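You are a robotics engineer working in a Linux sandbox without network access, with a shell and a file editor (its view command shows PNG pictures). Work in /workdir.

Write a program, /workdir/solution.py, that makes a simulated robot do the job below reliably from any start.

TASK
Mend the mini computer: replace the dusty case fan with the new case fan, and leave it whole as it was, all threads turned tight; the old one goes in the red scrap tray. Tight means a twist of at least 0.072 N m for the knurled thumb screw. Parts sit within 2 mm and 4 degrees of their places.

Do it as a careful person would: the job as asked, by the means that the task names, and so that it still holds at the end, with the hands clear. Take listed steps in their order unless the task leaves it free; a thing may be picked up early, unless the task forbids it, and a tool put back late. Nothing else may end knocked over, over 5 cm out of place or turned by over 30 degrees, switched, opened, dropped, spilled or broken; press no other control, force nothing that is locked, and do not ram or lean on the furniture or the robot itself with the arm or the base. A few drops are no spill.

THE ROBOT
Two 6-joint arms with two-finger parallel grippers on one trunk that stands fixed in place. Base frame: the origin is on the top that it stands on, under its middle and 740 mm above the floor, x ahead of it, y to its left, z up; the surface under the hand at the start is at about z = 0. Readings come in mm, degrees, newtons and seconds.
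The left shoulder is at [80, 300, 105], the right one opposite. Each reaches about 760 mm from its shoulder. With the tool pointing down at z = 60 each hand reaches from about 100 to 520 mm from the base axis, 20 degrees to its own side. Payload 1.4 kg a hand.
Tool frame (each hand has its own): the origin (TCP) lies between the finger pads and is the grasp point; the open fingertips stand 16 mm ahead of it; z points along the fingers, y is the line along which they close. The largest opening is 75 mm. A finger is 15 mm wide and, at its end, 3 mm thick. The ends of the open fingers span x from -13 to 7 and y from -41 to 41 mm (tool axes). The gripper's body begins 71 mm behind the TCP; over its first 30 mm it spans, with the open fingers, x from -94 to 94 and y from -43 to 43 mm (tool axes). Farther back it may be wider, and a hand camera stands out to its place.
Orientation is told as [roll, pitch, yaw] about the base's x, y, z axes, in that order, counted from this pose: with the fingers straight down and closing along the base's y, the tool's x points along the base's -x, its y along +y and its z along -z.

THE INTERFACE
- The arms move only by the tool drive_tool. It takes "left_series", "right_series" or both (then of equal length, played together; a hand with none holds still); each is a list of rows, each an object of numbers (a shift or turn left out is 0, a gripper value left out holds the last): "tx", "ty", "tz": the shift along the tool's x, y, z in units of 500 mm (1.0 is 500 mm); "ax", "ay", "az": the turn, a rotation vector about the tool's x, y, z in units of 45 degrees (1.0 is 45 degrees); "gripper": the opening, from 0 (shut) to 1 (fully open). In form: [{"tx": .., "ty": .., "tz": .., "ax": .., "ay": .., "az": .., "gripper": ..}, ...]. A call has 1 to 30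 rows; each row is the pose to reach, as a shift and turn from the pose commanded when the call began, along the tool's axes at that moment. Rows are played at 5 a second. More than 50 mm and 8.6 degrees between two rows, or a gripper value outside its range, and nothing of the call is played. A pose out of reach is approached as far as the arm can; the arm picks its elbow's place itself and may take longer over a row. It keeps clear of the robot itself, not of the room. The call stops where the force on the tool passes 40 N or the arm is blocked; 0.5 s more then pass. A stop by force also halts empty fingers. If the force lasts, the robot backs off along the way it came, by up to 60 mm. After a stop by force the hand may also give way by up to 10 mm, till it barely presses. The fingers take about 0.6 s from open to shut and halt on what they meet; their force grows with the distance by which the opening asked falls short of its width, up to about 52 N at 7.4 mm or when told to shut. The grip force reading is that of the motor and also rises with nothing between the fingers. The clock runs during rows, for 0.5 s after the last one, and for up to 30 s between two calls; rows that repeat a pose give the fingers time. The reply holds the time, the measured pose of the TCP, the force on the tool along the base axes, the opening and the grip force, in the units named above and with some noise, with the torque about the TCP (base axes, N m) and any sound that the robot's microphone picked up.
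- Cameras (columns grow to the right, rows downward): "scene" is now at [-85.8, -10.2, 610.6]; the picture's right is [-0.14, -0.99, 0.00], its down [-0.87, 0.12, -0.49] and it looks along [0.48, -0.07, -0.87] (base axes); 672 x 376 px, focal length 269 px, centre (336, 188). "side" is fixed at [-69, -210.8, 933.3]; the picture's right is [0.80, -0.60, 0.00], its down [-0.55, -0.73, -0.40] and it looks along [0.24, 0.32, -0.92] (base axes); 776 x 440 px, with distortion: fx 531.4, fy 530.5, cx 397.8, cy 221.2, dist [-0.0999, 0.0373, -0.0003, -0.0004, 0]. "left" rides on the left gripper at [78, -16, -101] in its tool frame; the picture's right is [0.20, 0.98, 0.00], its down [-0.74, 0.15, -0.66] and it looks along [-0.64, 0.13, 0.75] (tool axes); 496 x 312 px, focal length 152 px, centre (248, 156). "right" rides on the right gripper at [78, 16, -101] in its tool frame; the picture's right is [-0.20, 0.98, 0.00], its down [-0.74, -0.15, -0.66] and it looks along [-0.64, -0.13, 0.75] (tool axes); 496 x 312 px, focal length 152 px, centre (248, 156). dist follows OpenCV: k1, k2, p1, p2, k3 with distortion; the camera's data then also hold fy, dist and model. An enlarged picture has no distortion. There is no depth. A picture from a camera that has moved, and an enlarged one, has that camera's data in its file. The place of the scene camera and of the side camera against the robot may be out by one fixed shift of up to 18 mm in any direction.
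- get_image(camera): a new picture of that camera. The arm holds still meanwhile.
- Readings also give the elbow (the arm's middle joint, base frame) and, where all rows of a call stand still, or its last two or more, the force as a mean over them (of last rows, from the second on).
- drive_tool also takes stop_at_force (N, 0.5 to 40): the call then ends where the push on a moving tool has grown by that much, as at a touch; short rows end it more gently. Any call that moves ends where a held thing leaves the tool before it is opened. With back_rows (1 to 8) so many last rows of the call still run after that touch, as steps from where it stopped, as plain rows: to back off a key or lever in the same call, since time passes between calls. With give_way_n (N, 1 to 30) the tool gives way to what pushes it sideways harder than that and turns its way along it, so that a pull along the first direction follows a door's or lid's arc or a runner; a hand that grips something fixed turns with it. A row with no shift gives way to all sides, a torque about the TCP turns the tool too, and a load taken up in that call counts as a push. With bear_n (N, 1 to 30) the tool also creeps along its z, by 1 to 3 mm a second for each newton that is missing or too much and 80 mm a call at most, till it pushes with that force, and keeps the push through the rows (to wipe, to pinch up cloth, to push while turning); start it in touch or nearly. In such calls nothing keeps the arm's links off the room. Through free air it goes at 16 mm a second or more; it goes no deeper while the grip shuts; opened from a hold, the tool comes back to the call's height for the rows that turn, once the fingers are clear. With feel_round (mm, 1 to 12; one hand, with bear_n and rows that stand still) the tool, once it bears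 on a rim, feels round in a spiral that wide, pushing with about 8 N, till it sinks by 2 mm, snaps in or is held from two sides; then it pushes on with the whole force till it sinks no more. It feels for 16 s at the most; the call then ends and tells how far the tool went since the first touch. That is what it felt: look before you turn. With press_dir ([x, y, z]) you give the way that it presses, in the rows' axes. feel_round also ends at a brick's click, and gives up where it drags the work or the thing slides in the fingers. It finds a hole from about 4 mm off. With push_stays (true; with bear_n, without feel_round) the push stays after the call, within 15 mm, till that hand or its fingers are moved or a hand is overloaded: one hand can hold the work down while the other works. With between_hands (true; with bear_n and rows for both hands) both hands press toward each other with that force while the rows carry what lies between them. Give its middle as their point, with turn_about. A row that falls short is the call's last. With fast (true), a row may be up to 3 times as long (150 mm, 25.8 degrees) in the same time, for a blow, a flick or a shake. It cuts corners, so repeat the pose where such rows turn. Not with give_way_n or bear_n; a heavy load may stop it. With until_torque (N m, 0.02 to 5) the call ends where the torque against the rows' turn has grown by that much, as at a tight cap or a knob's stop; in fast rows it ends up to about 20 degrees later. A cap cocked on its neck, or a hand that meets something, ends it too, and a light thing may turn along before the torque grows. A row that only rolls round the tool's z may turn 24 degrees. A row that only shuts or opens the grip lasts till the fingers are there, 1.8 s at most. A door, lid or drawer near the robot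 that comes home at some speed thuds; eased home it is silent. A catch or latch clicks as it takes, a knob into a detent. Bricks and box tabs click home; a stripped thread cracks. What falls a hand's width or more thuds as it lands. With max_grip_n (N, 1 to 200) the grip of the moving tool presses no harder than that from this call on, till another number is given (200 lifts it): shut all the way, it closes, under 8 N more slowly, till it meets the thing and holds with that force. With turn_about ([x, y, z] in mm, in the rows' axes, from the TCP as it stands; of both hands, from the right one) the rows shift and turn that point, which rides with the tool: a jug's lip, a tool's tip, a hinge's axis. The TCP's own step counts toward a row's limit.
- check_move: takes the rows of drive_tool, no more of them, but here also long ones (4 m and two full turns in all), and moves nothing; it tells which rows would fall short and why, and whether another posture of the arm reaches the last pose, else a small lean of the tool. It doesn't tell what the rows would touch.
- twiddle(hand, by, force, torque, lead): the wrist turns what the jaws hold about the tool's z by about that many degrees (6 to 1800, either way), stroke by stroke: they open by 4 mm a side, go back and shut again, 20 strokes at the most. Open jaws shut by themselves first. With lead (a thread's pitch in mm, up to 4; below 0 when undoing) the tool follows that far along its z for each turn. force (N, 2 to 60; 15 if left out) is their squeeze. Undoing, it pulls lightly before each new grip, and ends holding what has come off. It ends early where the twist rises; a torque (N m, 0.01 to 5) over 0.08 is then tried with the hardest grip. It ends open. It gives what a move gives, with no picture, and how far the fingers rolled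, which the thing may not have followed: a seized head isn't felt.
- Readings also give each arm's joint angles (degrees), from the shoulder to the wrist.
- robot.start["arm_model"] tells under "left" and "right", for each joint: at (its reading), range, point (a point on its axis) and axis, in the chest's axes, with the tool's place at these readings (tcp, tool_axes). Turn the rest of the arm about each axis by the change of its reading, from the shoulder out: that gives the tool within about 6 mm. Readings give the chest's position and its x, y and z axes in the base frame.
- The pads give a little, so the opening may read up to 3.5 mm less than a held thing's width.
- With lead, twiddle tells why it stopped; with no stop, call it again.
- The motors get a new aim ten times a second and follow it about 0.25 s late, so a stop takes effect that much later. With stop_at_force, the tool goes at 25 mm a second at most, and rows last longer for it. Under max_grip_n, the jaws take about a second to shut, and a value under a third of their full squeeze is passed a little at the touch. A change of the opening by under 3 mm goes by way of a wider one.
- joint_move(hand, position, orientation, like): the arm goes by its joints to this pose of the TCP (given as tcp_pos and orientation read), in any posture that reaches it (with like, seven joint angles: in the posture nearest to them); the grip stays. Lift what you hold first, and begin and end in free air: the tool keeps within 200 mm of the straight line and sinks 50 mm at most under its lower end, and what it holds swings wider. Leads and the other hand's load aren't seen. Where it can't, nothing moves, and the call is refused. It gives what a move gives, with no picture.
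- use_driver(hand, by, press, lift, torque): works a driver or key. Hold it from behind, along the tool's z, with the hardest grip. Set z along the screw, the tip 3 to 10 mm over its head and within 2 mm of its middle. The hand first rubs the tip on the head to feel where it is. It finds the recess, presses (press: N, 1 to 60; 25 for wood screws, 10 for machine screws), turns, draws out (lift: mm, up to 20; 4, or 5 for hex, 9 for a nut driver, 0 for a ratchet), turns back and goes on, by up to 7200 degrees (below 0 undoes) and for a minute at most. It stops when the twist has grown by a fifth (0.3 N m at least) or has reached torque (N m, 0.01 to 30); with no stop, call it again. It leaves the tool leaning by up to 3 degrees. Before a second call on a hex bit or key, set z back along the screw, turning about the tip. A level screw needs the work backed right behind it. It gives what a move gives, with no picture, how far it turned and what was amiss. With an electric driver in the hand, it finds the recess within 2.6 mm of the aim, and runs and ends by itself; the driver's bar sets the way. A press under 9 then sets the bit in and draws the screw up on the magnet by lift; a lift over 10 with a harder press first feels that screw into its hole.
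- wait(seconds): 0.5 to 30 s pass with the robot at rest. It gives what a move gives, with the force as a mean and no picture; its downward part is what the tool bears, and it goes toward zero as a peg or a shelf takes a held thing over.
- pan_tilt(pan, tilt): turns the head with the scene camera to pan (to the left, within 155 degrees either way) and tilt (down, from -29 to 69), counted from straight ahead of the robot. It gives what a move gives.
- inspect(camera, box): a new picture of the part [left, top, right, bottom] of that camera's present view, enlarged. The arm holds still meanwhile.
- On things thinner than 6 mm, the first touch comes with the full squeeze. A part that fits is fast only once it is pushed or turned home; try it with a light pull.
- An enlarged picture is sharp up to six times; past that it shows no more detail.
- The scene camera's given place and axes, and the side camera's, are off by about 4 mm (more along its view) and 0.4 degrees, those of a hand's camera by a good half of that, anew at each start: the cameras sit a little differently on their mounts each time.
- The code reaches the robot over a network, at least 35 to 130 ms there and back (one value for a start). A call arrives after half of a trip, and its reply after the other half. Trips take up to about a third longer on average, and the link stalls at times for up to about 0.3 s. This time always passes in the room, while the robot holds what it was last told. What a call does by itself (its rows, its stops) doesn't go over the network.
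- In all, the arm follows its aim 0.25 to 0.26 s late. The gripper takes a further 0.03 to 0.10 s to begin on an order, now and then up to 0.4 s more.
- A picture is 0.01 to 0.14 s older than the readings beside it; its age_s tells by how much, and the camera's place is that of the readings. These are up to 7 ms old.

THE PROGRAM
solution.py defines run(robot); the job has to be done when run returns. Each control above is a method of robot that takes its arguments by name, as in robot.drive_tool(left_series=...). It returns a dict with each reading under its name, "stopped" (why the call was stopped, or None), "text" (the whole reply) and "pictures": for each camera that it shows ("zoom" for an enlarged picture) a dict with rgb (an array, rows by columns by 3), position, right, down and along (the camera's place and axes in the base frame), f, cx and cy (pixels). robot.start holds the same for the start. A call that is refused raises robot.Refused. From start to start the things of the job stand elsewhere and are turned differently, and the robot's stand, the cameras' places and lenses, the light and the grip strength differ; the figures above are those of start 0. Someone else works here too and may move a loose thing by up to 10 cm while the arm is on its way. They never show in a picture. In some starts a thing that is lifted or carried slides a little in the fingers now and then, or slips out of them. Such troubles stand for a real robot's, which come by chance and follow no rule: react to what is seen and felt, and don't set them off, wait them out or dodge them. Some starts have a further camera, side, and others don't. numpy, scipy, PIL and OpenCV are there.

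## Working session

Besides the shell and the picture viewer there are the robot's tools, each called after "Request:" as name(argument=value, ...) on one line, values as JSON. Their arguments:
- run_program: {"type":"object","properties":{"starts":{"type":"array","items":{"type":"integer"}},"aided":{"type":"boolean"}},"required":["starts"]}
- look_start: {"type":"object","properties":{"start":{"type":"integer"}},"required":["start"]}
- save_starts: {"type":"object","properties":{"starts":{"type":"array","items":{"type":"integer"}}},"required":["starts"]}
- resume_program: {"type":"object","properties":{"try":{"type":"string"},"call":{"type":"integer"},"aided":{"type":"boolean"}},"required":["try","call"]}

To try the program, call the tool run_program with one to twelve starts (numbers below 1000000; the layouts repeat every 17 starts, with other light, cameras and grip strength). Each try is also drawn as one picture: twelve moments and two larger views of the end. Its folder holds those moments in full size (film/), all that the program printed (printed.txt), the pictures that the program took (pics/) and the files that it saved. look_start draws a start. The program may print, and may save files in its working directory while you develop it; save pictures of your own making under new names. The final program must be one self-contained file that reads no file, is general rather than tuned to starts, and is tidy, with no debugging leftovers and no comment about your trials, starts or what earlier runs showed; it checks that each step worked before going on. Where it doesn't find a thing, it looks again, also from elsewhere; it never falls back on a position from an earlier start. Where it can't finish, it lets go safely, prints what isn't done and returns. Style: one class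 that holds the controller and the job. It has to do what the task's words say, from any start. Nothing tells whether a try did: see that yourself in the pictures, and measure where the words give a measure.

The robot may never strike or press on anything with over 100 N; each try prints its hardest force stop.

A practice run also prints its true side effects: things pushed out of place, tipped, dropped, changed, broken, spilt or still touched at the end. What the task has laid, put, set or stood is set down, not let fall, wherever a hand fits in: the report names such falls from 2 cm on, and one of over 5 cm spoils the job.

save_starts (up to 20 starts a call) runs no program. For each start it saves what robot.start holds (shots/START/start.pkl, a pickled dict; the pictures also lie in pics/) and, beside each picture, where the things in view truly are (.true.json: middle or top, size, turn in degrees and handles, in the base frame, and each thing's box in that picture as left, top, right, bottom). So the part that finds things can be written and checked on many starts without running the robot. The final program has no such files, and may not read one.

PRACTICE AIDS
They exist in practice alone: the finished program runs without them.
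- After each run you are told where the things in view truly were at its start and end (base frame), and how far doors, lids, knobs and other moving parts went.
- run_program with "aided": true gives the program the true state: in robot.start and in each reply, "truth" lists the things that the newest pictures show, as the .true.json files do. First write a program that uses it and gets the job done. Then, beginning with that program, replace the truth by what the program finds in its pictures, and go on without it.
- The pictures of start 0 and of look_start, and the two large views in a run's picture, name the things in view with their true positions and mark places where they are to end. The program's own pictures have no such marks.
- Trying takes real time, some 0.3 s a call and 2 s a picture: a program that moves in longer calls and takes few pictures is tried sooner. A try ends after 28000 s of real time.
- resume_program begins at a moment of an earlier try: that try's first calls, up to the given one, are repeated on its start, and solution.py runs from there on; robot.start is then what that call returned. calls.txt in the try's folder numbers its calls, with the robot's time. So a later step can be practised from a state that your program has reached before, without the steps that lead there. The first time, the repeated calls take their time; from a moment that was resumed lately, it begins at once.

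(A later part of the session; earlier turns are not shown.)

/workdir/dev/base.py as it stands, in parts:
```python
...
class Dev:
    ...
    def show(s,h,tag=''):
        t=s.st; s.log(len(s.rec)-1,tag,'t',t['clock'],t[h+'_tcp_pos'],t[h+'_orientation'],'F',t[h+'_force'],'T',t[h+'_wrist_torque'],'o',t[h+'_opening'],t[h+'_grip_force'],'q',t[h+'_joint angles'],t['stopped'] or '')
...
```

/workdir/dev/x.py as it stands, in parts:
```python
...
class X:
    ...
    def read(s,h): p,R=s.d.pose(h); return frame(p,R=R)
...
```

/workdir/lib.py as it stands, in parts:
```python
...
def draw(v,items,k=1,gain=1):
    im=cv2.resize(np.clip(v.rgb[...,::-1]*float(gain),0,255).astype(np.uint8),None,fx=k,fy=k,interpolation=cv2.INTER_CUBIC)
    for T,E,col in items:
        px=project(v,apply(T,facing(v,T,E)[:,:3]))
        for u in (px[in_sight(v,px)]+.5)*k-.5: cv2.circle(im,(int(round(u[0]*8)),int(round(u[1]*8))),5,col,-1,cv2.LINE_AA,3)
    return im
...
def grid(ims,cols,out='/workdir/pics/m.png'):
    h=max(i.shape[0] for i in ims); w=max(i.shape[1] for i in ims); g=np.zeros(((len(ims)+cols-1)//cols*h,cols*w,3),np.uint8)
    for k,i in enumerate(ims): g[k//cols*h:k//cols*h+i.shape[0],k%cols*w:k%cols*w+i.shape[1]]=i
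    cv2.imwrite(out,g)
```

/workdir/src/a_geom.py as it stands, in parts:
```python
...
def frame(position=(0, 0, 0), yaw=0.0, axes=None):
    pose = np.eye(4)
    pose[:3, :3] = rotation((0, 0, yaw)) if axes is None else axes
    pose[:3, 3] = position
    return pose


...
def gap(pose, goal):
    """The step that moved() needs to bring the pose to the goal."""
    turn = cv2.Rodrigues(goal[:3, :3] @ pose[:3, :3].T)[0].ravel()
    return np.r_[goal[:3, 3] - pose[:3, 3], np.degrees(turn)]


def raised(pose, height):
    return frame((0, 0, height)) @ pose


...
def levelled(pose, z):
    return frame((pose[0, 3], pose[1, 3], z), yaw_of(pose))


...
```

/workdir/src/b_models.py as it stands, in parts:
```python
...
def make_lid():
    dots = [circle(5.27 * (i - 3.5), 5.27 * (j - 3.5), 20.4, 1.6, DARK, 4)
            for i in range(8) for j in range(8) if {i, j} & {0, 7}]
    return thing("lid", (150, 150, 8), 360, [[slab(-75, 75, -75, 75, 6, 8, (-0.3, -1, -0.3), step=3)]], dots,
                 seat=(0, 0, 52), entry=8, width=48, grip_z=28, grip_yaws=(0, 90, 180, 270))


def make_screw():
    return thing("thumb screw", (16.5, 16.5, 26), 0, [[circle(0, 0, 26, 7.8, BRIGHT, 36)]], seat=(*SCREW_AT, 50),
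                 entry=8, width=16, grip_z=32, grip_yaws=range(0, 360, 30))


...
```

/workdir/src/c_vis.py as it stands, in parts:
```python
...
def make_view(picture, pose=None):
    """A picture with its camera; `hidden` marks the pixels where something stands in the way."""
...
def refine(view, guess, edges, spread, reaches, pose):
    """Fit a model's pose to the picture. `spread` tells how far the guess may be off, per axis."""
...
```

```bash
cd /workdir && sed -n 1,330p src/e_job.py
```

```text
# ---------------------------------------------------------------- the job

HOVER = 106.0                  # height of the TCP on its way across the table
SURE = 0.6                     # share of a model's edges that has to be found in the picture
CELL = 4.0                     # size of a square of the table's map
TABLE = np.dstack([*np.mgrid[-120:600:CELL, -680:680:CELL], np.zeros((180, 340))])
SLOTS = {"left": slice(0, 6), "right": slice(6, 12), "scene": slice(12, 18), "case": slice(18, 21)}


class FanSwap:
    """Steers the arms by sight and does the job. A step that fails raises RuntimeError."""

    def __init__(self, robot):
        self.robot = robot
        self.now = dict(robot.start)
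        self.arms = {side: make_arm(robot.start, side) for side in ("left", "right")}
        self.lenses = {name: make_view(robot.start["pictures"][name]) for name in ("left", "right", "scene")}
        self.case, self.lid, self.screw, self.tray = make_case(), make_lid(), make_screw(), make_tray()
        self.bridge, self.duct, self.old_fan, self.new_fan = make_bridge(), make_duct(), make_old_fan(), make_new_fan()
        self.top = self.lid        # what shows where the computer is: its lid or its open case
        self.heights = None
        # A Kalman filter over the arms' joint errors, the scene camera's error and the case's x, y and yaw.
        self.state = np.zeros(21)
        self.doubt = np.diag(np.square([1.2, 1.2, 1.2, 1.5, 2.5, 2.5] * 2 + [10, 10, 10, 0.4, 0.4, 0.4, 999, 999, 999.0]))

    # ------------------------------------------------------------ moving

    def tool(self, arm):
        """Where the hand truly is, as far as known."""
        return chain(arm, arm.links + self.state[SLOTS[arm.side]])[0]

    def opening(self, arm):
        return self.now[arm.side + "_opening"]

    def aims_for(self, arm, poses):
        """What to command for these true poses, each joint led by its friction and play; and the last lead."""
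        errors, slack = self.state[SLOTS[arm.side]], FRICTION + PLAY
        joints, lead, aims = arm.links, arm.lead, []
        for pose in poses:
            wanted = solve(arm, pose, joints + errors) - errors
            joints, lead = wanted, np.clip(lead + 4 * (wanted - joints), -slack, slack)
            aims.append(chain(arm, joints + lead)[0])
        return aims, lead

    def play(self, arm, rows, **options):
        self.now.update(self.robot.drive_tool(**{arm.side + "_series": rows}, **options))
        motors = solve(arm, read_pose(self.now, arm.side), read_joints(self.now, arm.side))
        arm.links = np.clip(arm.links, motors - PLAY, motors + PLAY)

    def drive(self, arm, poses, settle=3, **options):
        """Take the hand through the poses; tells why it was stopped, if it was."""
        aims, arm.lead = self.aims_for(arm, poses)
        aims += aims[-1:] * settle
        for first in range(0, len(aims), 30):
            self.play(arm, rows_for(arm.aim, aims[first:first + 30]), **options)
            arm.aim = aims[first:first + 30][-1]
            reached = read_pose(self.now, arm.side)
            if self.now["stopped"] or norm(gap(reached, arm.aim)) > 20:
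                arm.aim, arm.lead = reached, np.zeros(6)
                return self.now["stopped"] or "it fell short"
        return None

    def fly(self, arm, poses):
        """Move through free air; half of what the hand misses is taken into account from now on."""
        stopped = self.drive(arm, poses)
        if stopped:
            raise RuntimeError(f"the {arm.side} arm did not arrive: {stopped}")
        arm.aim = moved(arm.aim, 0.5 * gap(poses[-1], self.tool(arm)))

    def glide(self, arm, goal):
        self.fly(arm, straight(self.tool(arm), goal, 12))

    def feel(self, arm, goal, force):
        """Move slowly; tells whether the hand met something on the way."""
        return bool(self.drive(arm, straight(self.tool(arm), goal, 1.5), stop_at_force=force))

    def way_to(self, arm, goal):
        start = self.tool(arm)
        if start[2, 3] > HOVER - 4:
            return across_table(arm, start, goal, 20 if arm.held else 30)
        above = at_height(start, HOVER)
        return straight(start, above, 12) + [above] * 2 + across_table(arm, above, goal, 20 if arm.held else 30)

    def travel(self, arm, goal):
        """Go to the goal, or to the place above it, high enough to clear what is on the table."""
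        self.fly(arm, self.way_to(arm, at_height(goal, max(HOVER, goal[2, 3]))))

    def can_reach(self, arm, goal):
        way = self.way_to(arm, at_height(goal, max(HOVER, goal[2, 3])))
        aims, _ = self.aims_for(arm, way[::4] + [way[-1], goal])
        return "fall short" not in self.robot.check_move(**{arm.side + "_series": rows_for(arm.aim, aims)})["text"]

    def rest(self, arm):
        """Swing the arm out to its side, out of the scene camera's view of the table."""
        goal = around(arm, 200, 70 * arm.outward, 165)
        if norm(gap(self.tool(arm), goal)) > 30:
            self.travel(arm, goal)

    def open_to(self, arm, opening):
        self.play(arm, [{"gripper": min(opening / 75, 1.0)}] * 2)

    def pinch(self, arm, item, force):
        self.play(arm, [{"gripper": 0.0}] * 2, max_grip_n=force)
        return self.grips(arm, item)

    def grips(self, arm, item):
        return abs(self.opening(arm) - item.width) < 3.5

    # ------------------------------------------------------------ seeing

    def view(self, camera, points=None):
        """A new picture, enlarged about the points; `slopes` tell how the filter's errors move its `pivot`."""
        lens, arm, errors = self.lenses[camera], self.arms.get(camera), self.state[SLOTS[camera]]
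        if arm:
            pivot, slopes = chain(arm, arm.links + errors)
            pose, hulls = pivot @ arm.mount, [apply(pivot, hull) for hull in finger_hulls(self.opening(arm))]
        else:
            pose = pivot = moved(lens.pose, errors)
            slopes, hulls = np.eye(6), []
        size = np.array(lens.hidden.shape[::-1], float)
        low, high = np.zeros(2), size
        if points is not None:
            pixels = np.clip(project(SimpleNamespace(**{**vars(lens), "pose": pose}), points), 0, size)
            low, high = pixels.min(axis=0), pixels.max(axis=0)
        half = size / 2 * np.clip(((high - low) / size).max(), 1 / 6, 1)
        middle = np.clip((low + high) / 2, half, size - half)
        picture = self.robot.inspect(camera=camera, box=np.r_[middle - half, middle + half].tolist())["pictures"]["zoom"]
        view = behind(make_view(picture, pose), hulls)
        view.camera, view.pivot, view.slopes = camera, pivot[:3, 3], slopes
        return view

    def learn(self, view, fit):
        """Feed a sight of the computer to the filter, and correct the view and the fit by what it has learnt."""
        x, y, yaw = self.state[SLOTS["case"]]
        miss = gap(fit.pose, frame((x, y, 0), yaw) @ self.top.seat)
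        slopes = np.zeros((6, len(self.state)))
        slopes[:, SLOTS[view.camera]] = view.slopes
        slopes[:3] += np.radians(np.cross(slopes[3:].T, fit.pose[:3, 3] - view.pivot)).T
        slopes[[0, 1, 5], SLOTS["case"]] = -np.eye(3)
        noise = fit.doubt + np.diag(np.square([0.6, 0.6, 0.6, 0.3, 0.3, 0.2]))
        self.doubt[SLOTS[view.camera], SLOTS[view.camera]] += 0.03 ** 2 * np.eye(6) * (view.camera != "scene")
        for slid in (0.05, 3, 100):
            self.case_may_slide(slid)
            spread = slopes @ self.doubt @ slopes.T + noise
            if miss @ np.linalg.solve(spread, miss) < 40:
                gain = self.doubt @ slopes.T @ inv(spread)
                self.state += gain @ miss
                self.doubt -= gain @ spread @ gain.T
                step = view.slopes @ (gain @ miss)[SLOTS[view.camera]]
                view.pose, fit.pose = moved(view.pose, step, view.pivot), moved(fit.pose, step, view.pivot)
                return

    def case_may_slide(self, distance):
        self.doubt[SLOTS["case"], SLOTS["case"]] += distance ** 2 * np.eye(3)

    def track(self, view, item, leeway=1.0):
        """Fit a thing near where it was last seen; tells whether it is there."""
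        fit = find(view, item, item.pose, 6 * leeway, 2 * leeway, 2.5 * leeway, 1.2 * leeway)
        if fit.share < SURE:
            return False
        if item is self.top:
            self.learn(view, fit)
            self.case.pose = fit.pose @ inv(item.seat)
        item.pose = fit.pose
        return True

    def look(self, camera, item, leeways=(1, 4)):
        for leeway in leeways:
            if self.track(self.view(camera, hull_of(item, item.pose, 6 + 6 * leeway)), item, leeway):
                return
        raise RuntimeError(f"the {item.name} is not where it was")

    def outlooks(self):
        """Wide views of the table: the scene camera's first, then the hands' from several places."""
        yield self.view("scene")
        for arm in self.arms.values():
            for direction in (30, -20, -60):
                self.travel(arm, around(arm, 200, direction * arm.outward, 165))
                yield self.view(arm.side)
            self.rest(arm)

    def search(self, item, levels):
        """Look for a thing all over the table, lying at one of these heights."""
        for view in self.outlooks():
            fits = [find(view, item, frame((240, y, z)), 300, 180, 6, 3) for y in (-280, 280) for z in levels]
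            for rough in sorted(fits, key=lambda fit: -fit.hits * fit.share)[:3]:
                near = self.view(view.camera, hull_of(item, rough.pose, 25))
                fit = find(near, item, rough.pose, 10, 10, 12, 10)
                if fit.share > SURE and fit.hits > 0.25 * len(fit.edges):
                    item.pose = fit.pose
                    return self.clear_view()
        raise RuntimeError(f"the {item.name} cannot be found")

    def locate(self, item, levels=(0, 20, 40, 58)):
        """Find a thing with the scene camera, wherever it has got to."""
        if item.pose is None or not self.track(self.view("scene", hull_of(item, item.pose, 25)), item, 2):
            self.search(item, levels)
            if item is self.lid:
                self.orient_lid()
            if item is self.top:
                self.state[SLOTS["case"]] = *item.pose[:2, 3], yaw_of(item.pose)
                self.case_may_slide(100)
                self.look("scene", item)

    def orient_lid(self):
        """The lid's outline is square: the thumb screw tells which corner is which."""
        view = self.view("scene", hull_of(self.lid, self.lid.pose, 25))
        turned = [self.lid.pose @ frame(yaw=yaw) for yaw in (0, 90, 180, 270)]
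        shares = [find(view, self.screw, pose @ inv(self.lid.seat) @ self.screw.seat, 9, 0, 1, 1).share for pose in turned]
        if max(shares) < 0.4:
            raise RuntimeError("the thumb screw is not in the lid")
        self.lid.pose = turned[np.argmax(shares)]

    def clear_view(self):
        for arm in self.arms.values():
            self.rest(arm)

    def survey(self):
        self.clear_view()
        self.locate(self.top, [self.top.seat[2, 3]])
        self.locate(self.tray, [0])

    def map_table(self, item):
        """How high things stand on the table, the item left out; what is not known counts as tall."""
        view = self.view("scene")
        pixels = project(view, TABLE)
        colour = np.log(cv2.remap(view.smooth, pixels.astype(np.float32), None, cv2.INTER_LINEAR) + 1)
        beyond = [(abs(apply(inv(box.pose), TABLE)) - box.size / 2)[..., :2].max(axis=2) for box in (self.case, self.tray)]
        colour -= np.median(colour[(beyond[0] > 10) & (beyond[0] < 90)], axis=0)
        shade = colour.mean(axis=2)
        bare = (norm(colour - shade[..., None], axis=2) < 0.045) & (abs(shade) < 0.25)
        bare |= ~in_sight(behind(view, [hull_of(item, item.pose)]), pixels)
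        self.heights = np.where(bare & in_sight(view, pixels), 0.0, 140.0)
        for distance, rim, floor in zip(beyond, (58, 30), (15, 4)):
            self.heights[distance < CELL] = rim
            self.heights[distance < -3 - CELL] = floor

    # ------------------------------------------------------------ getting ready

    def wake(self, arm):
        """Lift the hand clear, and find from its own fingers how its camera truly sits."""
        self.glide(arm, at_height(self.tool(arm), 172) @ frame(axes=rotation((0, -12, 0))))
        self.open_to(arm, 75)
        self.glide(arm, around(arm, 200, 0, 165))
        edges, brightest = finger_edges(self.opening(arm)), 0
        for direction, roll in ((-20, 0), (-45, -40), (-45, -70), (0, 40), (40, 0), (70, 40)):
            self.travel(arm, around(arm, 200, direction * arm.outward, 165, roll * arm.outward))
            view = self.view(arm.side, apply(self.tool(arm), corners_of(-35, 12, -58, 58, -25, 20)))
            view.smooth = brightest = np.maximum(brightest, view.smooth)
            view.pose, view.hidden = arm.mount, 0 * view.hidden
            fit = max((refine(view, np.eye(4), edges, (3, 3, 3, 0.01, 0.01, 0.01), (14, 10, 7, 5, 3, 2, 2), frame((x, y, 0)))
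                       for x in (-3, 0, 3) for y in (-3, 0, 3)), key=lambda fit: fit.hits)
            if fit.share > 0.85:
                break
        if fit.share < SURE:
            raise RuntimeError(f"the {arm.side} camera does not show its fingers")
        arm.mount = inv(fit.pose) @ arm.mount
        self.rest(arm)

    def calibrate(self, arm):
        """Look at the computer from several sides, so that the filter learns the arm's errors."""
        reach, direction = bearing(arm, self.case.pose[:3, 3])
        reach = min(reach - 20, 350)
        for back, z, roll, leeway in ((20, 130, 0, 5), (0, 115, -75, 2), (0, 115, 75, 2), (80, 150, 0, 2)):
            self.travel(arm, around(arm, reach - back, direction + roll / 15, z, roll))
            self.look(arm.side, self.top, (leeway, 7))
        self.rest(arm)

    # ------------------------------------------------------------ choosing grasps and places

    def crowding(self, item, hand):
        """How badly the open fingers, and far less the gripper above them, would meet other things."""
        body, *fingers = (np.vstack([hull, (hull[:, None] + hull).reshape(-1, 3) / 2]) for hull in finger_hulls(item.width + 12))
        total = 0.0
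        for points, weight in ((apply(hand, body), 0.5), (apply(hand, np.vstack(fingers)), 40)):
            i, j = np.rint((points[:, :2] - TABLE[0, 0, :2]) / CELL).astype(int).T
            heights = self.heights[np.clip(i, 0, TABLE.shape[0] - 1), np.clip(j, 0, TABLE.shape[1] - 1)]
            total += weight * np.mean(heights > np.maximum(points[:, 2], 5))
        return total

    def plan(self, item, goals):
        """The arm, grip and goal with which the item is moved most easily."""
        options = []
        for arm in self.arms.values():
            for grip in item.grips:
                taking = strain(arm, item.pose @ grip) + self.crowding(item, item.pose @ grip)
                costs = [taking + strain(arm, goal @ grip) + norm(gap(item.pose, goal)) / 300 for goal in goals]
                for k in np.argsort(costs)[:12]:
                    options.append((costs[k] + self.crowding(item, goals[k] @ grip), arm, grip, goals[k]))
        for cost, arm, grip, goal in sorted(options, key=lambda option: option[0]):
            if cost < 30 and self.can_reach(arm, item.pose @ grip) and self.can_reach(arm, goal @ grip):
                return arm, grip, goal
        raise RuntimeError(f"no hand can take the {item.name} to its place")

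    def free_places(self, item):
        """Poses on the bare table with room all round."""
        places = []
        for yaw in (0, 90):
            room = (abs(rotation((0, 0, yaw)) @ item.size)[:2] + 50) / CELL
            taken = cv2.dilate(self.heights, np.ones(room.astype(int) | 1), borderValue=1)
            for point in TABLE[::3, ::3][taken[::3, ::3] == 0]:
                places += [frame(point, yaw), frame(point, yaw + 180)]
        return places

    # ------------------------------------------------------------ handling the parts

    def see_held(self, arm):
        """Measure how the thing lies in the fingers now."""
        item = arm.held
        item.pose = self.tool(arm) @ arm.in_hand
        if not self.grips(arm, item):
            raise RuntimeError(f"the {item.name} has slipped out of the fingers")
        self.look(arm.side, item, (1, 3, 8))
        arm.in_hand = inv(self.tool(arm)) @ item.pose

    def pick(self, arm, item, grip):
        self.open_to(arm, item.width + 11)
        self.travel(arm, item.pose @ grip)
        self.look(arm.side, item, (2, 5))
        for _ in range(4):
            self.glide(arm, item.pose @ raised(grip, 14))
            self.look(arm.side, item)
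            if norm(gap(self.tool(arm), item.pose @ raised(grip, 14))) < 2:
                break
        self.feel(arm, item.pose @ grip, 8)
        if norm(gap(self.tool(arm), item.pose @ grip)) > 4 or not self.pinch(arm, item, 25):
            raise RuntimeError(f"the fingers did not get the {item.name}")
        arm.held, arm.in_hand = item, inv(self.tool(arm)) @ item.pose
        self.top = self.case
        self.case_may_slide(2)
```

```bash
cd /workdir && sed -n 331,700p src/e_job.py; cat build.py dev/log.py L
```

```text
        if self.feel(arm, raised(self.tool(arm), item.entry + 3), 15):
            raise RuntimeError(f"the {item.name} did not come up")
        self.glide(arm, at_height(self.tool(arm), HOVER))
        self.see_held(arm)

    def let_go(self, arm):
        """Ease off, open, rise, and look where the thing has come to lie."""
        item, arm.held = arm.held, None
        item.pose = self.tool(arm) @ arm.in_hand
        self.drive(arm, [raised(self.tool(arm), 0.3)])
        self.open_to(arm, item.width + 9)
        self.case_may_slide(2)
        self.glide(arm, at_height(self.tool(arm), min(self.tool(arm)[2, 3] + 50, HOVER)))

    def set_down(self, arm, goal):
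        """Lower the held thing, level, till it rests on what is below."""
        self.glide(arm, raised(goal, 25) @ inv(arm.in_hand))
        self.see_held(arm)
        self.glide(arm, raised(goal, 10) @ inv(arm.in_hand))
        self.feel(arm, raised(goal, -7) @ inv(arm.in_hand), 4)
        self.let_go(arm)

    def seat_of(self, item):
        return nearest(alike(item, self.case.pose @ item.seat), item.pose)

    def misfit(self, item):
        """How far the item's ends are beside its seat, how far it is above it, and how much it is tilted."""
        local = inv(self.seat_of(item)) @ item.pose
        aside = np.hypot(norm(local[:2, 3]), np.radians(yaw_of(local)) * item.size.max() / 2)
        return aside, local[2, 3], tilt_of(local)

    def seated(self, item):
        aside, above, tilt = self.misfit(item)
        return aside < 1.8 and abs(above) < 1.8 and tilt < 3

    def see_both(self, arm):
        """Measure the held thing against the case. The lid hides the case from the hand, but not from the head."""
        item = arm.held
        self.see_held(arm)
        camera = "scene" if item is self.lid else arm.side
        view = self.view(camera, np.vstack([hull_of(self.case, self.case.pose, 8), hull_of(item, item.pose, 8)]))
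        if item is self.lid:
            view = behind(view, [apply(self.tool(arm), corners_of(-100, 100, -50, 50, -200, -60))])
            fit = find(view, item, item.pose, 6, 2, 0.5, 0.2)
            if fit.share < SURE:
                raise RuntimeError("the lid is not to be seen over the case")
            item.pose, arm.in_hand = fit.pose, inv(self.tool(arm)) @ fit.pose
        else:
            view = behind(view, [hull_of(item, item.pose)])
            if not (self.track(view, self.case) or self.track(view, self.case, 4)):
                raise RuntimeError("the computer is not where it was")

    def insert(self, arm):
        """Line the held thing up just above its pins and lower it; where it catches, lift it and line up anew."""
        item = arm.held
        for _ in range(24):
            self.see_both(arm)
            aside, above, tilt = self.misfit(item)
            if above < 1.0 and self.seated(item):
                return self.let_go(arm)
            hand = self.seat_of(item) @ inv(arm.in_hand)
            if above < item.entry + 5 and tilt < 1.5 and aside < (0.6 if above > item.entry - 3 else 1.2):
                self.feel(arm, raised(hand, -1.5), 7)
                self.case_may_slide(1)
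            else:
                self.glide(arm, raised(hand, item.entry + (7 if above > item.entry + 10 else 2.5)))
        raise RuntimeError(f"the {item.name} does not go into its seat")

    def back_off(self):
        """Set down what a hand still holds, on a free place, and take the hands up."""
        for arm in self.arms.values():
            item = arm.held
            if item and self.grips(arm, item):
                places = self.free_places(item)
                goal = min(places, key=lambda place: strain(arm, place @ inv(arm.in_hand)) + norm(gap(item.pose, place)) / 300)
                self.travel(arm, goal @ inv(arm.in_hand))
                self.feel(arm, raised(goal, -7) @ inv(arm.in_hand), 8)
                self.let_go(arm)
            arm.held = None
            if self.tool(arm)[2, 3] < HOVER - 4:
                self.open_to(arm, self.opening(arm) + 8)
                self.glide(arm, at_height(self.tool(arm), HOVER))

    # ------------------------------------------------------------ the steps

    def find_part(self, item):
        self.survey()
        if item.pose is None and item is not self.new_fan:
            item.pose = self.case.pose @ item.seat
        if item is not self.top:
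            self.locate(item)
        self.map_table(item)

    def set_aside(self, item):
        self.find_part(item)
        arm, grip, goal = self.plan(item, self.free_places(item))
        self.pick(arm, item, grip)
        self.travel(arm, goal @ inv(arm.in_hand))
        self.set_down(arm, goal)
        self.look(arm.side, item)

    def scrap(self, item):
        self.find_part(item)
        floor = raised(np.eye(4), 4)
        arm, grip, goal = self.plan(item, alike(item, levelled(self.tray.pose, 0) @ floor))
        self.pick(arm, item, grip)
        self.travel(arm, goal @ inv(arm.in_hand))
        self.look(arm.side, self.tray, (2, 5))
        self.set_down(arm, nearest(alike(item, self.tray.pose @ floor), goal))
        self.look(arm.side, item)
        if norm(apply(inv(self.tray.pose), item.pose[:3, 3])) > 25:
            raise RuntimeError(f"the {item.name} is not in the tray")

    def build_in(self, item):
        self.find_part(item)
        arm, grip, goal = self.plan(item, alike(item, self.case.pose @ item.seat))
        self.pick(arm, item, grip)
        self.travel(arm, goal @ inv(arm.in_hand))
        self.insert(arm)
        if item is not self.lid:
            self.look(arm.side, self.case)
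            self.look(arm.side, item)
        else:
            self.clear_view()
            self.look("scene", item)
        if not self.seated(item):
            raise RuntimeError(f"the {item.name} does not sit in its place")
        if item is self.lid:
            self.top = self.lid

    def screw_rise(self):
        """How far the thumb screw stands above its tight place, by the scene camera."""
        self.survey()
        seat = self.case.pose @ self.screw.seat
        view = self.view("scene", hull_of(self.screw, seat, 30))
        fit = max((refine(view, seat, self.screw.looks[0], (0.01, 0.01, 9, 0.01, 0.01, 0.01), (5, 3, 2, 2), raised(seat, z))
                   for z in range(0, 10, 2)), key=lambda fit: fit.hits)
        return fit.pose[2, 3] - seat[2, 3]

    def over_screw(self, arm, rise, roll):
        """The hand's pose on the screw's head, rolled from the middle of the wrist's range."""
        hand = raised(self.case.pose @ self.screw.seat @ self.screw.grips[0], rise)
        return moved(hand, np.r_[0, 0, 0, self.case.pose[:3, 2] * (bearing(arm, hand[:3, 3])[1] + roll - yaw_of(hand))])

    def stroke(self, arm, rise, first, last, **options):
        """Grip the head at one roll and turn it to another; tells why the turn was stopped, and the twist at its end."""
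        here = self.tool(arm)
        if norm(gap(here, self.over_screw(arm, rise, 0))[:3]) > 8:
            self.open_to(arm, 30)
            self.travel(arm, self.over_screw(arm, rise, first))
            self.look(arm.side, self.lid)
            self.glide(arm, self.over_screw(arm, rise + 15, first))
            if self.feel(arm, self.over_screw(arm, rise, first), 8):
                raise RuntimeError("the fingers do not get round the thumb screw")
        else:
            roll = wrapped(yaw_of(here) - bearing(arm, here[:3, 3])[1])
            self.fly(arm, [self.over_screw(arm, rise, r) for r in np.linspace(roll, first, int(abs(first - roll) / 7) + 2)[1:]])
        self.look(arm.side, self.lid)
        for _ in range(2):
            if norm(gap(self.tool(arm), self.over_screw(arm, rise, first))[:3]) > 1:
                self.glide(arm, self.over_screw(arm, rise, first))
        if not self.pinch(arm, self.screw, 30):
            raise RuntimeError("the fingers did not get the thumb screw")
        rolls = np.linspace(first, last, int(abs(last - first) / 7) + 2)[1:]
        stopped = self.drive(arm, [self.over_screw(arm, rise + PITCH * (r - first) / 360, r) for r in rolls], 0, **options)
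        twist = self.now[arm.side + "_wrist_torque"][2]
        self.open_to(arm, 27)
        self.case_may_slide(2)
        return stopped, twist

    def screw_arm(self):
        return min(self.arms.values(), key=lambda arm: abs(bearing(arm, self.over_screw(arm, 0, 0)[:3, 3])[0] - 280))

    def undo_screw(self):
        for _ in range(3):
            rise = self.screw_rise()
            if rise > THREAD - 0.6:
                return
            arm = self.screw_arm()
            for height in np.arange(max(rise, 0), THREAD + 0.6, PITCH / 2):
                self.stroke(arm, min(height, THREAD), -90, 90)
        raise RuntimeError("the thumb screw does not come up")

    def tighten_screw(self):
        rise = self.screw_rise()
        arm = self.screw_arm()
        for height in np.arange(rise, -1.5, -PITCH / 2):
            stopped, twist = self.stroke(arm, max(height, 0), 90, -90, until_torque=0.12)
            if stopped:
                break
        for _ in range(2):
            stopped, twist = self.stroke(arm, 0, 12, -12)
        if self.screw_rise() > 1:
            raise RuntimeError("the thumb screw is not down")

    def persist(self, step, *items):
        for tries_left in range(5, -1, -1):
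            try:
                return step(*items)
            except (RuntimeError, self.robot.Refused) as trouble:
                print(f"{trouble}")
                self.back_off()
                if not tries_left:
                    raise

    def get_ready(self):
        for arm in self.arms.values():
            self.wake(arm)
        self.survey()
        self.locate(self.new_fan, [0])
        for arm in self.arms.values():
            self.calibrate(arm)

    def steps(self):
        return [("find the things", self.get_ready),
                ("undo the thumb screw", self.undo_screw),
                *((f"take off the {item.name}", self.set_aside, item) for item in (self.lid, self.bridge, self.duct)),
                ("put the dusty fan in the scrap tray", self.scrap, self.old_fan),
                *((f"fit the {item.name}", self.build_in, item) for item in (self.new_fan, self.duct, self.bridge, self.lid)),
                ("tighten the thumb screw", self.tighten_screw)]

    def run(self):
        steps = self.steps()
        while steps:
            try:
                self.persist(*steps[0][1:])
            except (RuntimeError, self.robot.Refused):
                print("Not done: " + "; ".join(step[0] for step in steps))
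                return
            steps.pop(0)


def run(robot):
    FanSwap(robot).run()
import sys,glob,base64,pickle,zlib
from types import SimpleNamespace
# build.py final | dev [last] | resume run step [last]
src=''.join(open(f).read() for f in sorted(glob.glob('/workdir/src/[a-z]_*.py'))); a=sys.argv[1:]
if a[0]!='final':
    res=None; last=None
    if a[0]=='dev' and len(a)>1: last=int(a[1])
    if a[0]=='resume':
        b=open(f'/workdir/runs/{a[1]}/state{a[2]}.bin','rb').read(); res=(int(a[2]),base64.b64encode(b).decode()); print('call',pickle.loads(zlib.decompress(b))['calls'])
        if len(a)>3: last=int(a[3])
    src+=open('/workdir/dev/log.py').read()+f'RESUME={res!r}\nLAST={last!r}\n'
open('/workdir/solution.py','w').write(src); compile(src,'s','exec')


# ================= development wrapper (not part of the final program)
import pickle, time, os, base64, zlib, traceback
np.set_printoptions(precision=2, suppress=True, linewidth=220)
LOG = open('log.txt', 'w')
D = SimpleNamespace(calls=0, pics=0, clock=0, truth=None, depth=0, views=[])
def log(*a): print(f'{D.calls:4d} {D.clock:6.0f}', ' ' * D.depth, *a, file=LOG, flush=True)
def ps(T): return f'({T[0,3]:.1f},{T[1,3]:.1f},{T[2,3]:.1f} y{yaw_of(T):.1f} t{tilt_of(T):.1f})'
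def short(a):
    if isinstance(a, np.ndarray) and a.shape == (4, 4): return ps(a)
    if isinstance(a, SimpleNamespace): return getattr(a, 'name', None) or getattr(a, 'side', None) or getattr(a, 'camera', '?')
    if isinstance(a, (list, tuple)): return '[' + ','.join(short(x) for x in a) + ']' if len(a) < 6 else f'[{len(a)}]'
    if isinstance(a, float): return f'{a:.2f}'
    return str(a)
KEYS = ('case fan', 'computer', 'thumb', 'duct', 'bridge', 'tray')
def truth():
    if D.truth: log('TRUTH', '; '.join(f"{t['name'][-12:]} {[int(c) for c in t['centre']]} y{t['yaw']:.0f} t{t['tilt']}" for t in D.truth if 'centre' in t and any(k in t['name'] for k in KEYS)))
class Spy:
    def __init__(s, r): s.r = r; s.start = r.start; s.Refused = r.Refused
    def __getattr__(s, n):
        def f(**k):
            r = getattr(s.r, n)(**k)
            if n != 'check_move' or COUNT_CHECKS: D.calls += 1
            D.clock = r.get('clock', D.clock); D.truth = r.pop('truth', D.truth)
            if n == 'check_move' and 'short' in r['text']: log('check', r['text'][:170])
            if n == 'drive_tool':
                h = 'left' if 'left_series' in k else 'right'
                ex = [l for l in r['text'].split('\n') if not l.startswith(('left_', 'right_', 'chest', 'head', 'clock'))]
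                log('.', h[0], len(k[h + '_series']), {a: b for a, b in k.items() if 'series' not in a} or '', r[h + '_tcp_pos'], 'F', r[h + '_force'], 'Tz', r[h + '_wrist_torque'][2], 'o', r[h + '_opening'], ('!! ' + ' '.join(ex)) if ex else '')
            return r
        return f
COUNT_CHECKS = True
_find = find
def find(view, item, guess, *a):
    t = time.process_time(); fit = _find(view, item, guess, *a)
    log('fit', view.n, view.camera, item.name, f'r{a[0]:.0f} share {fit.share:.2f} hits {fit.hits:.0f}/{len(fit.edges)}', ps(fit.pose), 'd', gap(guess, fit.pose).round(1), f'{time.process_time()-t:.1f}s')
    D.views.append((view.n, view.pose.copy(), view.f, view.centre, np.packbits(view.hidden), item.name, guess, a, fit.pose.copy(), fit.edges.astype(np.float32)))
    return fit
class Dev(FanSwap):
    def view(s, *a):
        v = FanSwap.view(s, *a); v.n = D.calls; cv2.imwrite(f'v{v.n:04d}.png', v.rgb[..., ::-1]); return v
    def learn(s, view, fit):
        FanSwap.learn(s, view, fit); log('learn', s.state[SLOTS[view.camera]], s.state[18:])
def traced(n):
    g = getattr(FanSwap, n)
    def f(s, *a, **k):
        if n in ENTER: log(n.upper(), *map(short, a), k or '')
        D.depth += 1
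        try: r = g(s, *a, **k)
        except Exception as e:
            if not getattr(e, 'told', 0): log('RAISED', n, repr(e)); e.told = 1; truth()
            raise
        finally: D.depth -= 1
        if r is not None: log(n, '->', short(r))
        if n in ('glide', 'feel'): log(n, 'miss', gap(a[1], s.tool(a[0])).round(1))
        if n in ('stroke', 'see_both', 'screw_rise', 'set_aside', 'scrap', 'build_in', 'pick'): truth()
        if n == 'wake': log('mount', a[0].mount[:3, 3])
        return r
    setattr(Dev, n, f)
ENTER = 'wake calibrate search pick let_go set_down insert back_off set_aside scrap build_in stroke undo_screw tighten_screw survey'.split()
for n in ENTER + 'plan misfit screw_rise glide feel'.split():
    if hasattr(FanSwap, n): traced(n)
def dump(job):
    d = {k: v for k, v in vars(job).items() if k not in ('robot', 'lenses', 'now', 'steps', 'persist') and not hasattr(v, 'looks')}
    d['poses'] = {k: v.pose for k, v in vars(job).items() if hasattr(v, 'looks') and k not in ('top', 'robot')}; d['topname'] = job.top.name
    d['lens'] = {k: (v.pose, v.f, v.centre, v.hidden.shape) for k, v in job.lenses.items()}; d['calls'] = D.calls
    return zlib.compress(pickle.dumps(d))
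def run(robot):
    job = Dev(Spy(robot)); first = 0
    if RESUME:
        first = RESUME[0]; d = pickle.loads(zlib.decompress(base64.b64decode(RESUME[1])))
        for k, p in d.pop('poses').items(): getattr(job, k).pose = p
        job.top = job.lid if d.pop('topname') == 'lid' else job.case; D.calls = d.pop('calls')
        job.lenses = {k: SimpleNamespace(pose=p, f=f, centre=c, hidden=np.zeros(s, np.uint8)) for k, (p, f, c, s) in d.pop('lens').items()}
        vars(job).update(d)
    steps = job.steps(); persist = job.persist; count = [first]
    job.steps = lambda: steps[first:LAST]
    def marked(*a):
        log('STEP', count[0], steps[count[0]][0]); open(f'state{count[0]}.bin', 'wb').write(dump(job)); count[0] += 1; return persist(*a)
    job.persist = marked
    try: job.run()
    except Exception: log(traceback.format_exc()); raise
    finally: log('END'); truth(); open('views.bin', 'wb').write(zlib.compress(pickle.dumps(D.views)))
#!/bin/bash
# L run-glob [from to] : condensed log; V=1 keeps moves
d=$(ls -d /workdir/runs/$1* | tail -1)
awk -v a=${2:-0} -v b=${3:-99999} '($1+0>=a && $1+0<=b) || $1 !~ /^[0-9]+$/' $d/log.txt | if [ -z "$V" ]; then awk '$3!="." || /!!/'; else cat; fi | sed -E 's/ +/ /g; s/\[ /[/g; s/ \]/]/g; s/, /,/g' | cut -c1-${W:-210}
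```

```bash
cd /workdir && cat mont.py lib.py smoke.py; ls runs/018_start3 | head -80; python3 mont.py pics/m.png 3 runs/018_start3/v0056.png runs/018_start3/v0074.png runs/018_start3/v0109.png runs/018_start3/v0127.png runs/018_start3/v0152.png
```

```text
import sys,cv2,numpy as np
# usage: mont.py out cols files...
out=sys.argv[1]; cols=int(sys.argv[2]); fs=sys.argv[3:]
import os
if os.path.exists(out): os.remove(out)
fs=[f for f in fs if os.path.exists(f)]
ims=[cv2.imread(f) for f in fs]
h=max(i.shape[0] for i in ims); w=max(i.shape[1] for i in ims)
rows=(len(ims)+cols-1)//cols
g=np.zeros((rows*h,cols*w,3),np.uint8)
for k,(i,f) in enumerate(zip(ims,fs)):
    i=i.copy(); cv2.putText(i,f.split('/')[-1][:-4],(3,14),0,0.45,(0,255,255),1)
    g[k//cols*h:k//cols*h+i.shape[0],k%cols*w:k%cols*w+i.shape[1]]=i
cv2.imwrite(out,g)
import pickle,glob,json,sys,os
for f in ('a_geom','b_models','c_vis','d_arm'):
    if os.path.exists(f'/workdir/src/{f}.py'): exec(open(f'/workdir/src/{f}.py').read())
np.set_printoptions(precision=2,suppress=True,linewidth=200)
def read_pose(st,h):
    r,p,y=st[h+'_orientation']; return frame(st[h+'_tcp_pos'],axes=rotation((0,0,y))@rotation((0,p,0))@rotation((r,0,0)))@DOWN
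def loadrec(run):
    rec=pickle.load(open(f'/workdir/runs/{run}/rec.pkl','rb')); st={}; P={}
    for n,k,r in rec:
        st.update(r)
        if k.get('tag'): P[k['tag']]=(list(r['pictures'].values())[0],dict(st))
    return P
def draw(v,items,k=1,gain=1):
    im=cv2.resize(np.clip(v.rgb[...,::-1]*float(gain),0,255).astype(np.uint8),None,fx=k,fy=k,interpolation=cv2.INTER_CUBIC)
    for T,E,col in items:
        px=project(v,apply(T,facing(v,T,E)[:,:3]))
        for u in (px[in_sight(v,px)]+.5)*k-.5: cv2.circle(im,(int(round(u[0]*8)),int(round(u[1]*8))),5,col,-1,cv2.LINE_AA,3)
    return im
def ortho(v,T,z,box,k,grid=10,gain=1):
    x=np.arange(box[1],box[0],-1/k); y=np.arange(box[3],box[2],-1/k)
    X,Y=np.meshgrid(x,y,indexing='ij'); uv=project(v,apply(T,np.dstack([X,Y,X*0+z]))).astype(np.float32)
    im=np.clip(cv2.remap(v.rgb,uv,None,cv2.INTER_CUBIC)[...,::-1]*float(gain),0,255).astype(np.uint8).copy()
    if grid:
      for a in range(-200,200,grid):
        for b in range(-200,200,grid): cv2.circle(im,(int((box[3]-b)*k),int((box[1]-a)*k)),2 if a==b==0 else 1,(255,0,255),-1)
    return im
def grid(ims,cols,out='/workdir/pics/m.png'):
    h=max(i.shape[0] for i in ims); w=max(i.shape[1] for i in ims); g=np.zeros(((len(ims)+cols-1)//cols*h,cols*w,3),np.uint8)
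    for k,i in enumerate(ims): g[k//cols*h:k//cols*h+i.shape[0],k%cols*w:k%cols*w+i.shape[1]]=i
    cv2.imwrite(out,g)
import pickle,runpy,os,numpy as np,cv2
os.makedirs('/tmp/smoke',exist_ok=True); os.chdir('/tmp/smoke')
G=runpy.run_path('/workdir/solution.py'); from scipy.spatial.transform import Rotation as Rot
class R:
    class Refused(Exception): pass
    def __init__(s): s.start=pickle.load(open('/workdir/shots/3/start.pkl','rb')); s.st=dict(s.start); s.arms={h:G['make_arm'](s.start,h) for h in('left','right')}
    def drive_tool(s,**k):
        h='left' if 'left_series' in k else 'right'; a=s.arms[h]; base=a.aim; assert len(k[h+'_series'])<=30
        for w in k[h+'_series']:
            T=base@G['frame']([500*w.get(x,0) for x in('tx','ty','tz')],axes=G['rotation']([45*w.get(x,0) for x in('ax','ay','az')])); g=G['gap'](a.aim,T)
            assert np.linalg.norm(g[:3])<50 and np.linalg.norm(g[3:])<8.6,g
            a.aim=T; a.links=G['solve'](a,T,a.links)
        s.st[h+'_tcp_pos']=T[:3,3].round(1).tolist(); s.st[h+'_orientation']=Rot.from_matrix((T@G['DOWN'])[:3,:3]).as_euler('xyz',degrees=True).tolist(); s.st[h+'_joint angles']=np.insert(a.links,2,0).tolist(); return dict(s.st)
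    def check_move(s,**k): return {'text':'ok'}
    def inspect(s,camera,box):
        p=dict(s.start['pictures'][camera]); H,W=p['rgb'].shape[:2]; k=W/(box[2]-box[0])
        p.update(rgb=cv2.warpAffine(p['rgb'],np.array([[k,0,-k*box[0]+(k-1)/2],[0,k,-k*box[1]+(k-1)/2]]),(W,H)),f=p['f']*k,cx=(p['cx']-box[0])*k,cy=(p['cy']-box[1])*k); return {'pictures':{'zoom':p}}
G['run'](R())
calls.txt
film
film.png
log.txt
pics
printed.txt
solution.py
state0.bin
state1.bin
v0005.png
v0011.png
v0013.png
v0015.png
v0018.png
v0020.png
v0022.png
v0024.png
v0025.png
v0026.png
v0027.png
v0028.png
v0029.png
v0030.png
v0031.png
v0033.png
v0035.png
v0038.png
v0040.png
v0044.png
v0046.png
v0049.png
v0051.png
v0054.png
v0055.png
v0056.png
v0059.png
v0062.png
v0072.png
v0073.png
v0074.png
v0077.png
v0080.png
v0089.png
v0090.png
v0091.png
v0094.png
v0097.png
v0107.png
v0108.png
v0109.png
v0112.png
v0115.png
v0125.png
v0126.png
v0127.png
v0130.png
v0133.png
v0140.png
v0150.png
v0151.png
v0152.png
v0155.png
v0158.png
views.bin
```

View /workdir/pics/m.png

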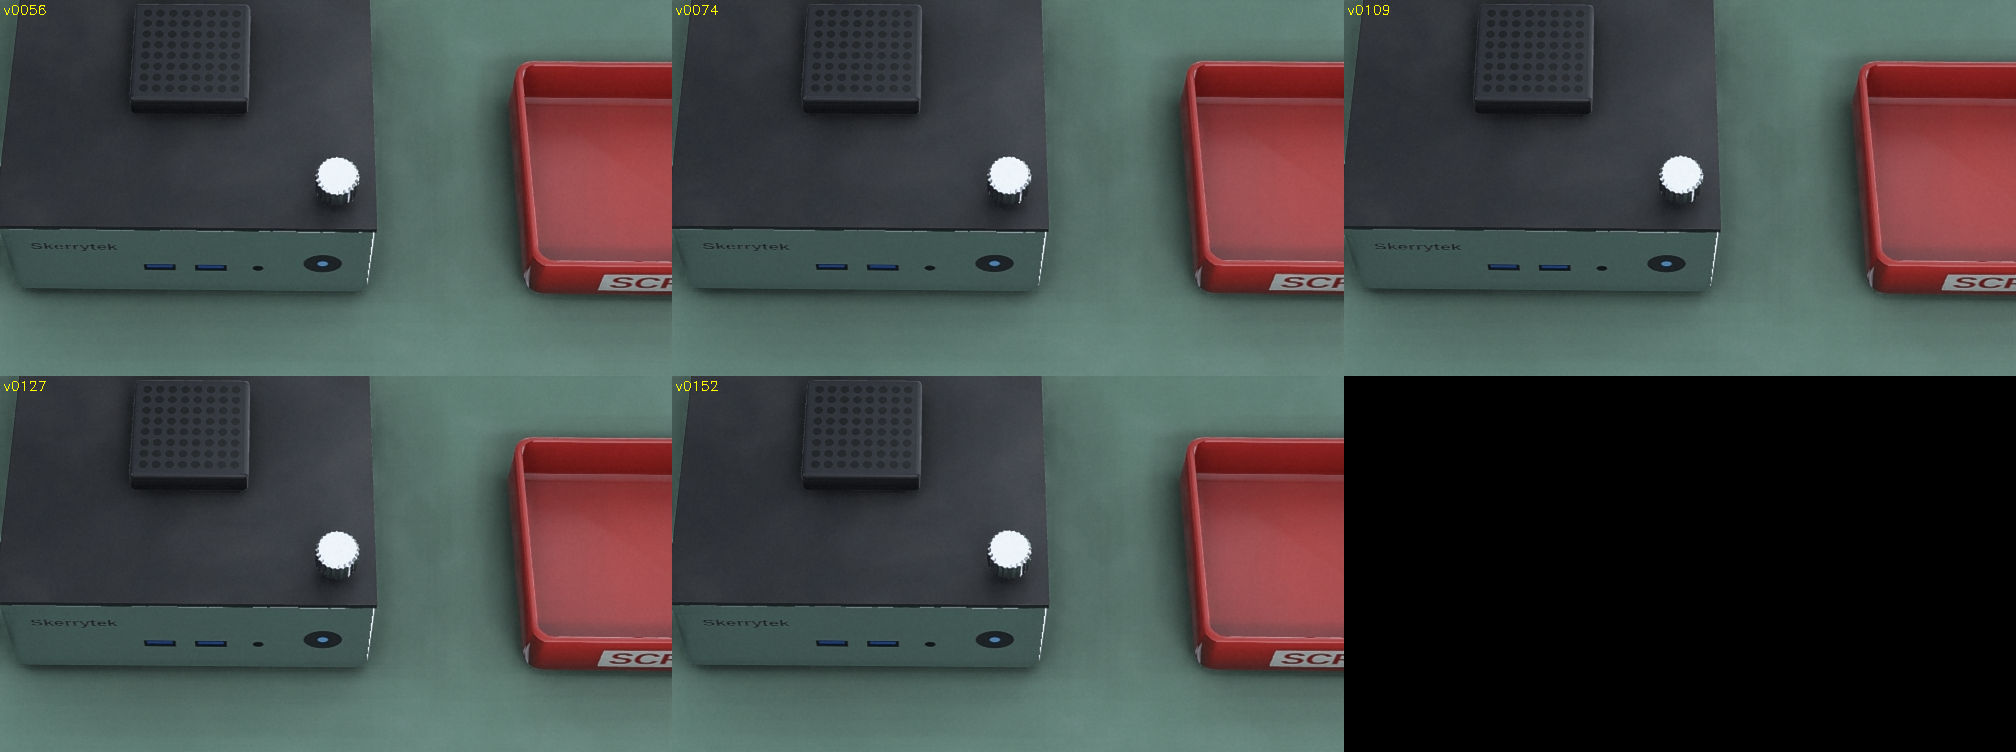

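```bash
cd /workdir && cat >> lib.py <<'EOF'
import zlib
def loadviews(run):
    d=sorted(glob.glob(f'/workdir/runs/{run}*'))[-1]; out=[]
    for n,pose,f,c,h,name,guess,args,fp,E in pickle.loads(zlib.decompress(open(d+'/views.bin','rb').read())):
        out.append(SimpleNamespace(n=n,pose=pose,f=f,c=c,h=h,name=name,guess=guess,args=args,fit=fp,edges=E.astype(float),d=d))
    return out
def getview(r):
    rgb=cv2.imread(f'{r.d}/v{r.n:04d}.png')[...,::-1]; v=make_view(dict(rgb=rgb,f=r.f,cx=r.c[0]+.5,cy=r.c[1]+.5),r.pose)
    v.hidden=np.unpackbits(r.h)[:v.hidden.size].reshape(v.hidden.shape); return v
EOF
cat > show.py <<'EOF'
from lib import *
# show.py run cols scale n1 n2 ...
R=loadviews(sys.argv[1]); ims=[]
for n in map(int,sys.argv[4:]):
    rs=[r for r in R if r.n==n]
    if not rs: im=cv2.resize(cv2.imread(f'{R[0].d}/v{n:04d}.png'),None,fx=float(sys.argv[3]),fy=float(sys.argv[3]))
    else: im=draw(getview(rs[-1]),[(r.fit,r.edges,(0,255,255)) for r in rs[-2:]],float(sys.argv[3]),float(os.environ.get('G',1)))
    cv2.putText(im,str(n),(3,14),0,0.5,(0,255,0),1); ims.append(im)
grid(ims,int(sys.argv[2]))
EOF
cat > t1.py <<'EOF'
from lib import *
R=loadviews('018'); lid=make_lid(); sc=make_screw()
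for r in R:
    if r.name=='lid' and r.n in (27,54,72,89,107,125,150):
        v=getview(r); print(r.n,round(r.f),r.fit[:3,3],gap(frame(r.fit[:3,3]),r.fit)[3:],end=' ')
        for P in (r.fit, refine(v,levelled(r.fit,r.fit[2,3]),r.edges,(5,5,5,.01,.01,3),(3,2,2),levelled(r.fit,r.fit[2,3])).pose):
            seat=P@inv(lid.seat)@sc.seat
            for E in (sc.looks[0], sc.looks[0][sc.looks[0][:,0]>0]):
                fit=max((refine(v,seat,E,(0.01,0.5,9,.01,.01,.01),(5,3,2,2),raised(seat,z)) for z in range(0,10,2)),key=lambda f:f.hits)
                print(gap(seat,fit.pose)[1:3],round(fit.share,2),end=' ')
        print()
EOF
python3 t1.py; grep -n "stroke\|STROKE\|TRUTH" runs/018_start3/log.txt | cut -c1-200 | head -30
```

```text
27 1566 [273.25  32.01  59.1 ] [-0.3   0.19  0.04] [-0.37 -1.45] 0.68 [-0.25 -1.35] 0.96 [-0.28 -1.07] 0.68 [-0.16 -0.96] 0.96 
54 1417 [266.5   34.23  52.06] [-0.17  0.14  0.35] [-0.31 -1.3 ] 0.63 [-0.27 -1.21] 0.97 [-0.27 -1.04] 0.63 [-0.24 -0.95] 0.97 
72 1415 [266.54  34.39  52.  ] [-0.1   0.09  0.45] [-0.37 -0.99] 0.67 [-0.31 -0.86] 0.98 [-0.35 -0.84] 0.67 [-0.29 -0.71] 0.98 
89 1414 [266.77  34.32  52.05] [-0.08  0.06  0.49] [-0.39 -0.55] 0.65 [-0.34 -0.42] 0.97 [-0.37 -0.44] 0.65 [-0.32 -0.32] 0.97 
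107 1414 [266.85  34.31  52.02] [-0.07  0.04  0.5 ] [-0.35 -0.31] 0.67 [-0.31 -0.19] 0.99 [-0.32 -0.21] 0.67 [-0.29 -0.1 ] 0.99 
125 1413 [266.88  34.2   52.04] [-0.04  0.04  0.55] [-0.29 -0.17] 0.68 [-0.24  0.02] 0.97 [-0.28 -0.11] 0.68 [-0.23  0.09] 0.97 
150 1407 [266.85  34.14  52.09] [-0.08  0.03  0.58] [-0.3   0.81] 0.66 [-0.26  0.91] 0.99 [-0.28  0.88] 0.67 [-0.23  0.99] 0.99 
84:  56    126   TRUTH new case fan [208, 189, 5] y86 t0; computer lid [265, 30, 63] y-90 t0;  thumb screw [206, -29, 63] y-90 t0
85:  56    126   STROKE right 0.00 -90 90 
104:  67    151   stroke -> [None,-0.07]
105:  67    151   TRUTH new case fan [208, 189, 5] y86 t0; computer lid [265, 30, 63] y-90 t0;  thumb screw [206, -29, 63] y90 t0; ini computer [265, 30, 29] y-90 t0; d scrap tray [240, -170, 15] y-90
106:  67    151   STROKE right 0.35 -90 90 
107:  67    151    RAISED stroke Refused('row 1 steps farther than a row can; nothing moved')
108:  67    151    TRUTH new case fan [208, 189, 5] y86 t0; computer lid [265, 30, 63] y-90 t0;  thumb screw [206, -29, 63] y90 t0; ini computer [265, 30, 29] y-90 t0; d scrap tray [240, -170, 15] y-9
121:  74    165   TRUTH new case fan [208, 189, 5] y86 t0; computer lid [265, 30, 63] y-90 t0;  thumb screw [206, -29, 63] y90 t0
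122:  74    165   STROKE right 0.00 -90 90 
139:  84    188   stroke -> [None,-0.04]
140:  84    188   TRUTH new case fan [208, 189, 5] y86 t0; computer lid [265, 30, 63] y-90 t0;  thumb screw [206, -29, 64] y-90 t0; ini computer [265, 30, 29] y-90 t0; d scrap tray [240, -170, 15] y-9
141:  84    188   STROKE right 0.35 -90 90 
142:  84    188    RAISED stroke Refused('row 1 steps farther than a row can; nothing moved')
143:  84    188    TRUTH new case fan [208, 189, 5] y86 t0; computer lid [265, 30, 63] y-90 t0;  thumb screw [206, -29, 64] y-90 t0; ini computer [265, 30, 29] y-90 t0; d scrap tray [240, -170, 15] y-
156:  91    202   TRUTH new case fan [208, 189, 5] y86 t0; computer lid [265, 30, 63] y-90 t0;  thumb screw [206, -29, 64] y-90 t0
157:  91    202   STROKE right 0.00 -90 90 
176: 102    227   stroke -> [None,-0.01]
177: 102    227   TRUTH new case fan [208, 189, 5] y86 t0; computer lid [265, 30, 63] y-90 t0;  thumb screw [206, -29, 64] y90 t0; ini computer [265, 30, 29] y-90 t0; d scrap tray [240, -170, 15] y-90
178: 102    227   STROKE right 0.35 -90 90 
179: 102    227    RAISED stroke Refused('row 1 steps farther than a row can; nothing moved')
180: 102    227    TRUTH new case fan [208, 189, 5] y86 t0; computer lid [265, 30, 63] y-90 t0;  thumb screw [206, -29, 64] y90 t0; ini computer [265, 30, 29] y-90 t0; d scrap tray [240, -170, 15] y-9
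193: 109    241   TRUTH new case fan [208, 189, 5] y86 t0; computer lid [265, 30, 63] y-90 t0;  thumb screw [206, -29, 64] y90 t0
194: 109    241   STROKE right 0.00 -90 90 
213: 120    266   stroke -> [None,-0.06]
214: 120    266   TRUTH new case fan [208, 189, 5] y86 t0; computer lid [265, 30, 63] y-90 t0;  thumb screw [206, -29, 64] y-89 t0; ini computer [265, 30, 29] y-90 t0; d scrap tray [240, -170, 15] y-9
215: 120    266   STROKE right 0.35 -90 90 
216: 120    266    RAISED stroke Refused('row 1 steps farther than a row can; nothing moved')
217: 120    266    TRUTH new case fan [208, 189, 5] y86 t0; computer lid [265, 30, 63] y-90 t0;  thumb screw [206, -29, 64] y-89 t0; ini computer [265, 30, 29] y-90 t0; d scrap tray [240, -170, 15] y-
230: 127    280   TRUTH new case fan [208, 189, 5] y86 t0; computer lid [265, 30, 63] y-90 t0;  thumb screw [206, -29, 64] y-89 t0
231: 127    280   STROKE right 0.13 -90 90 
```

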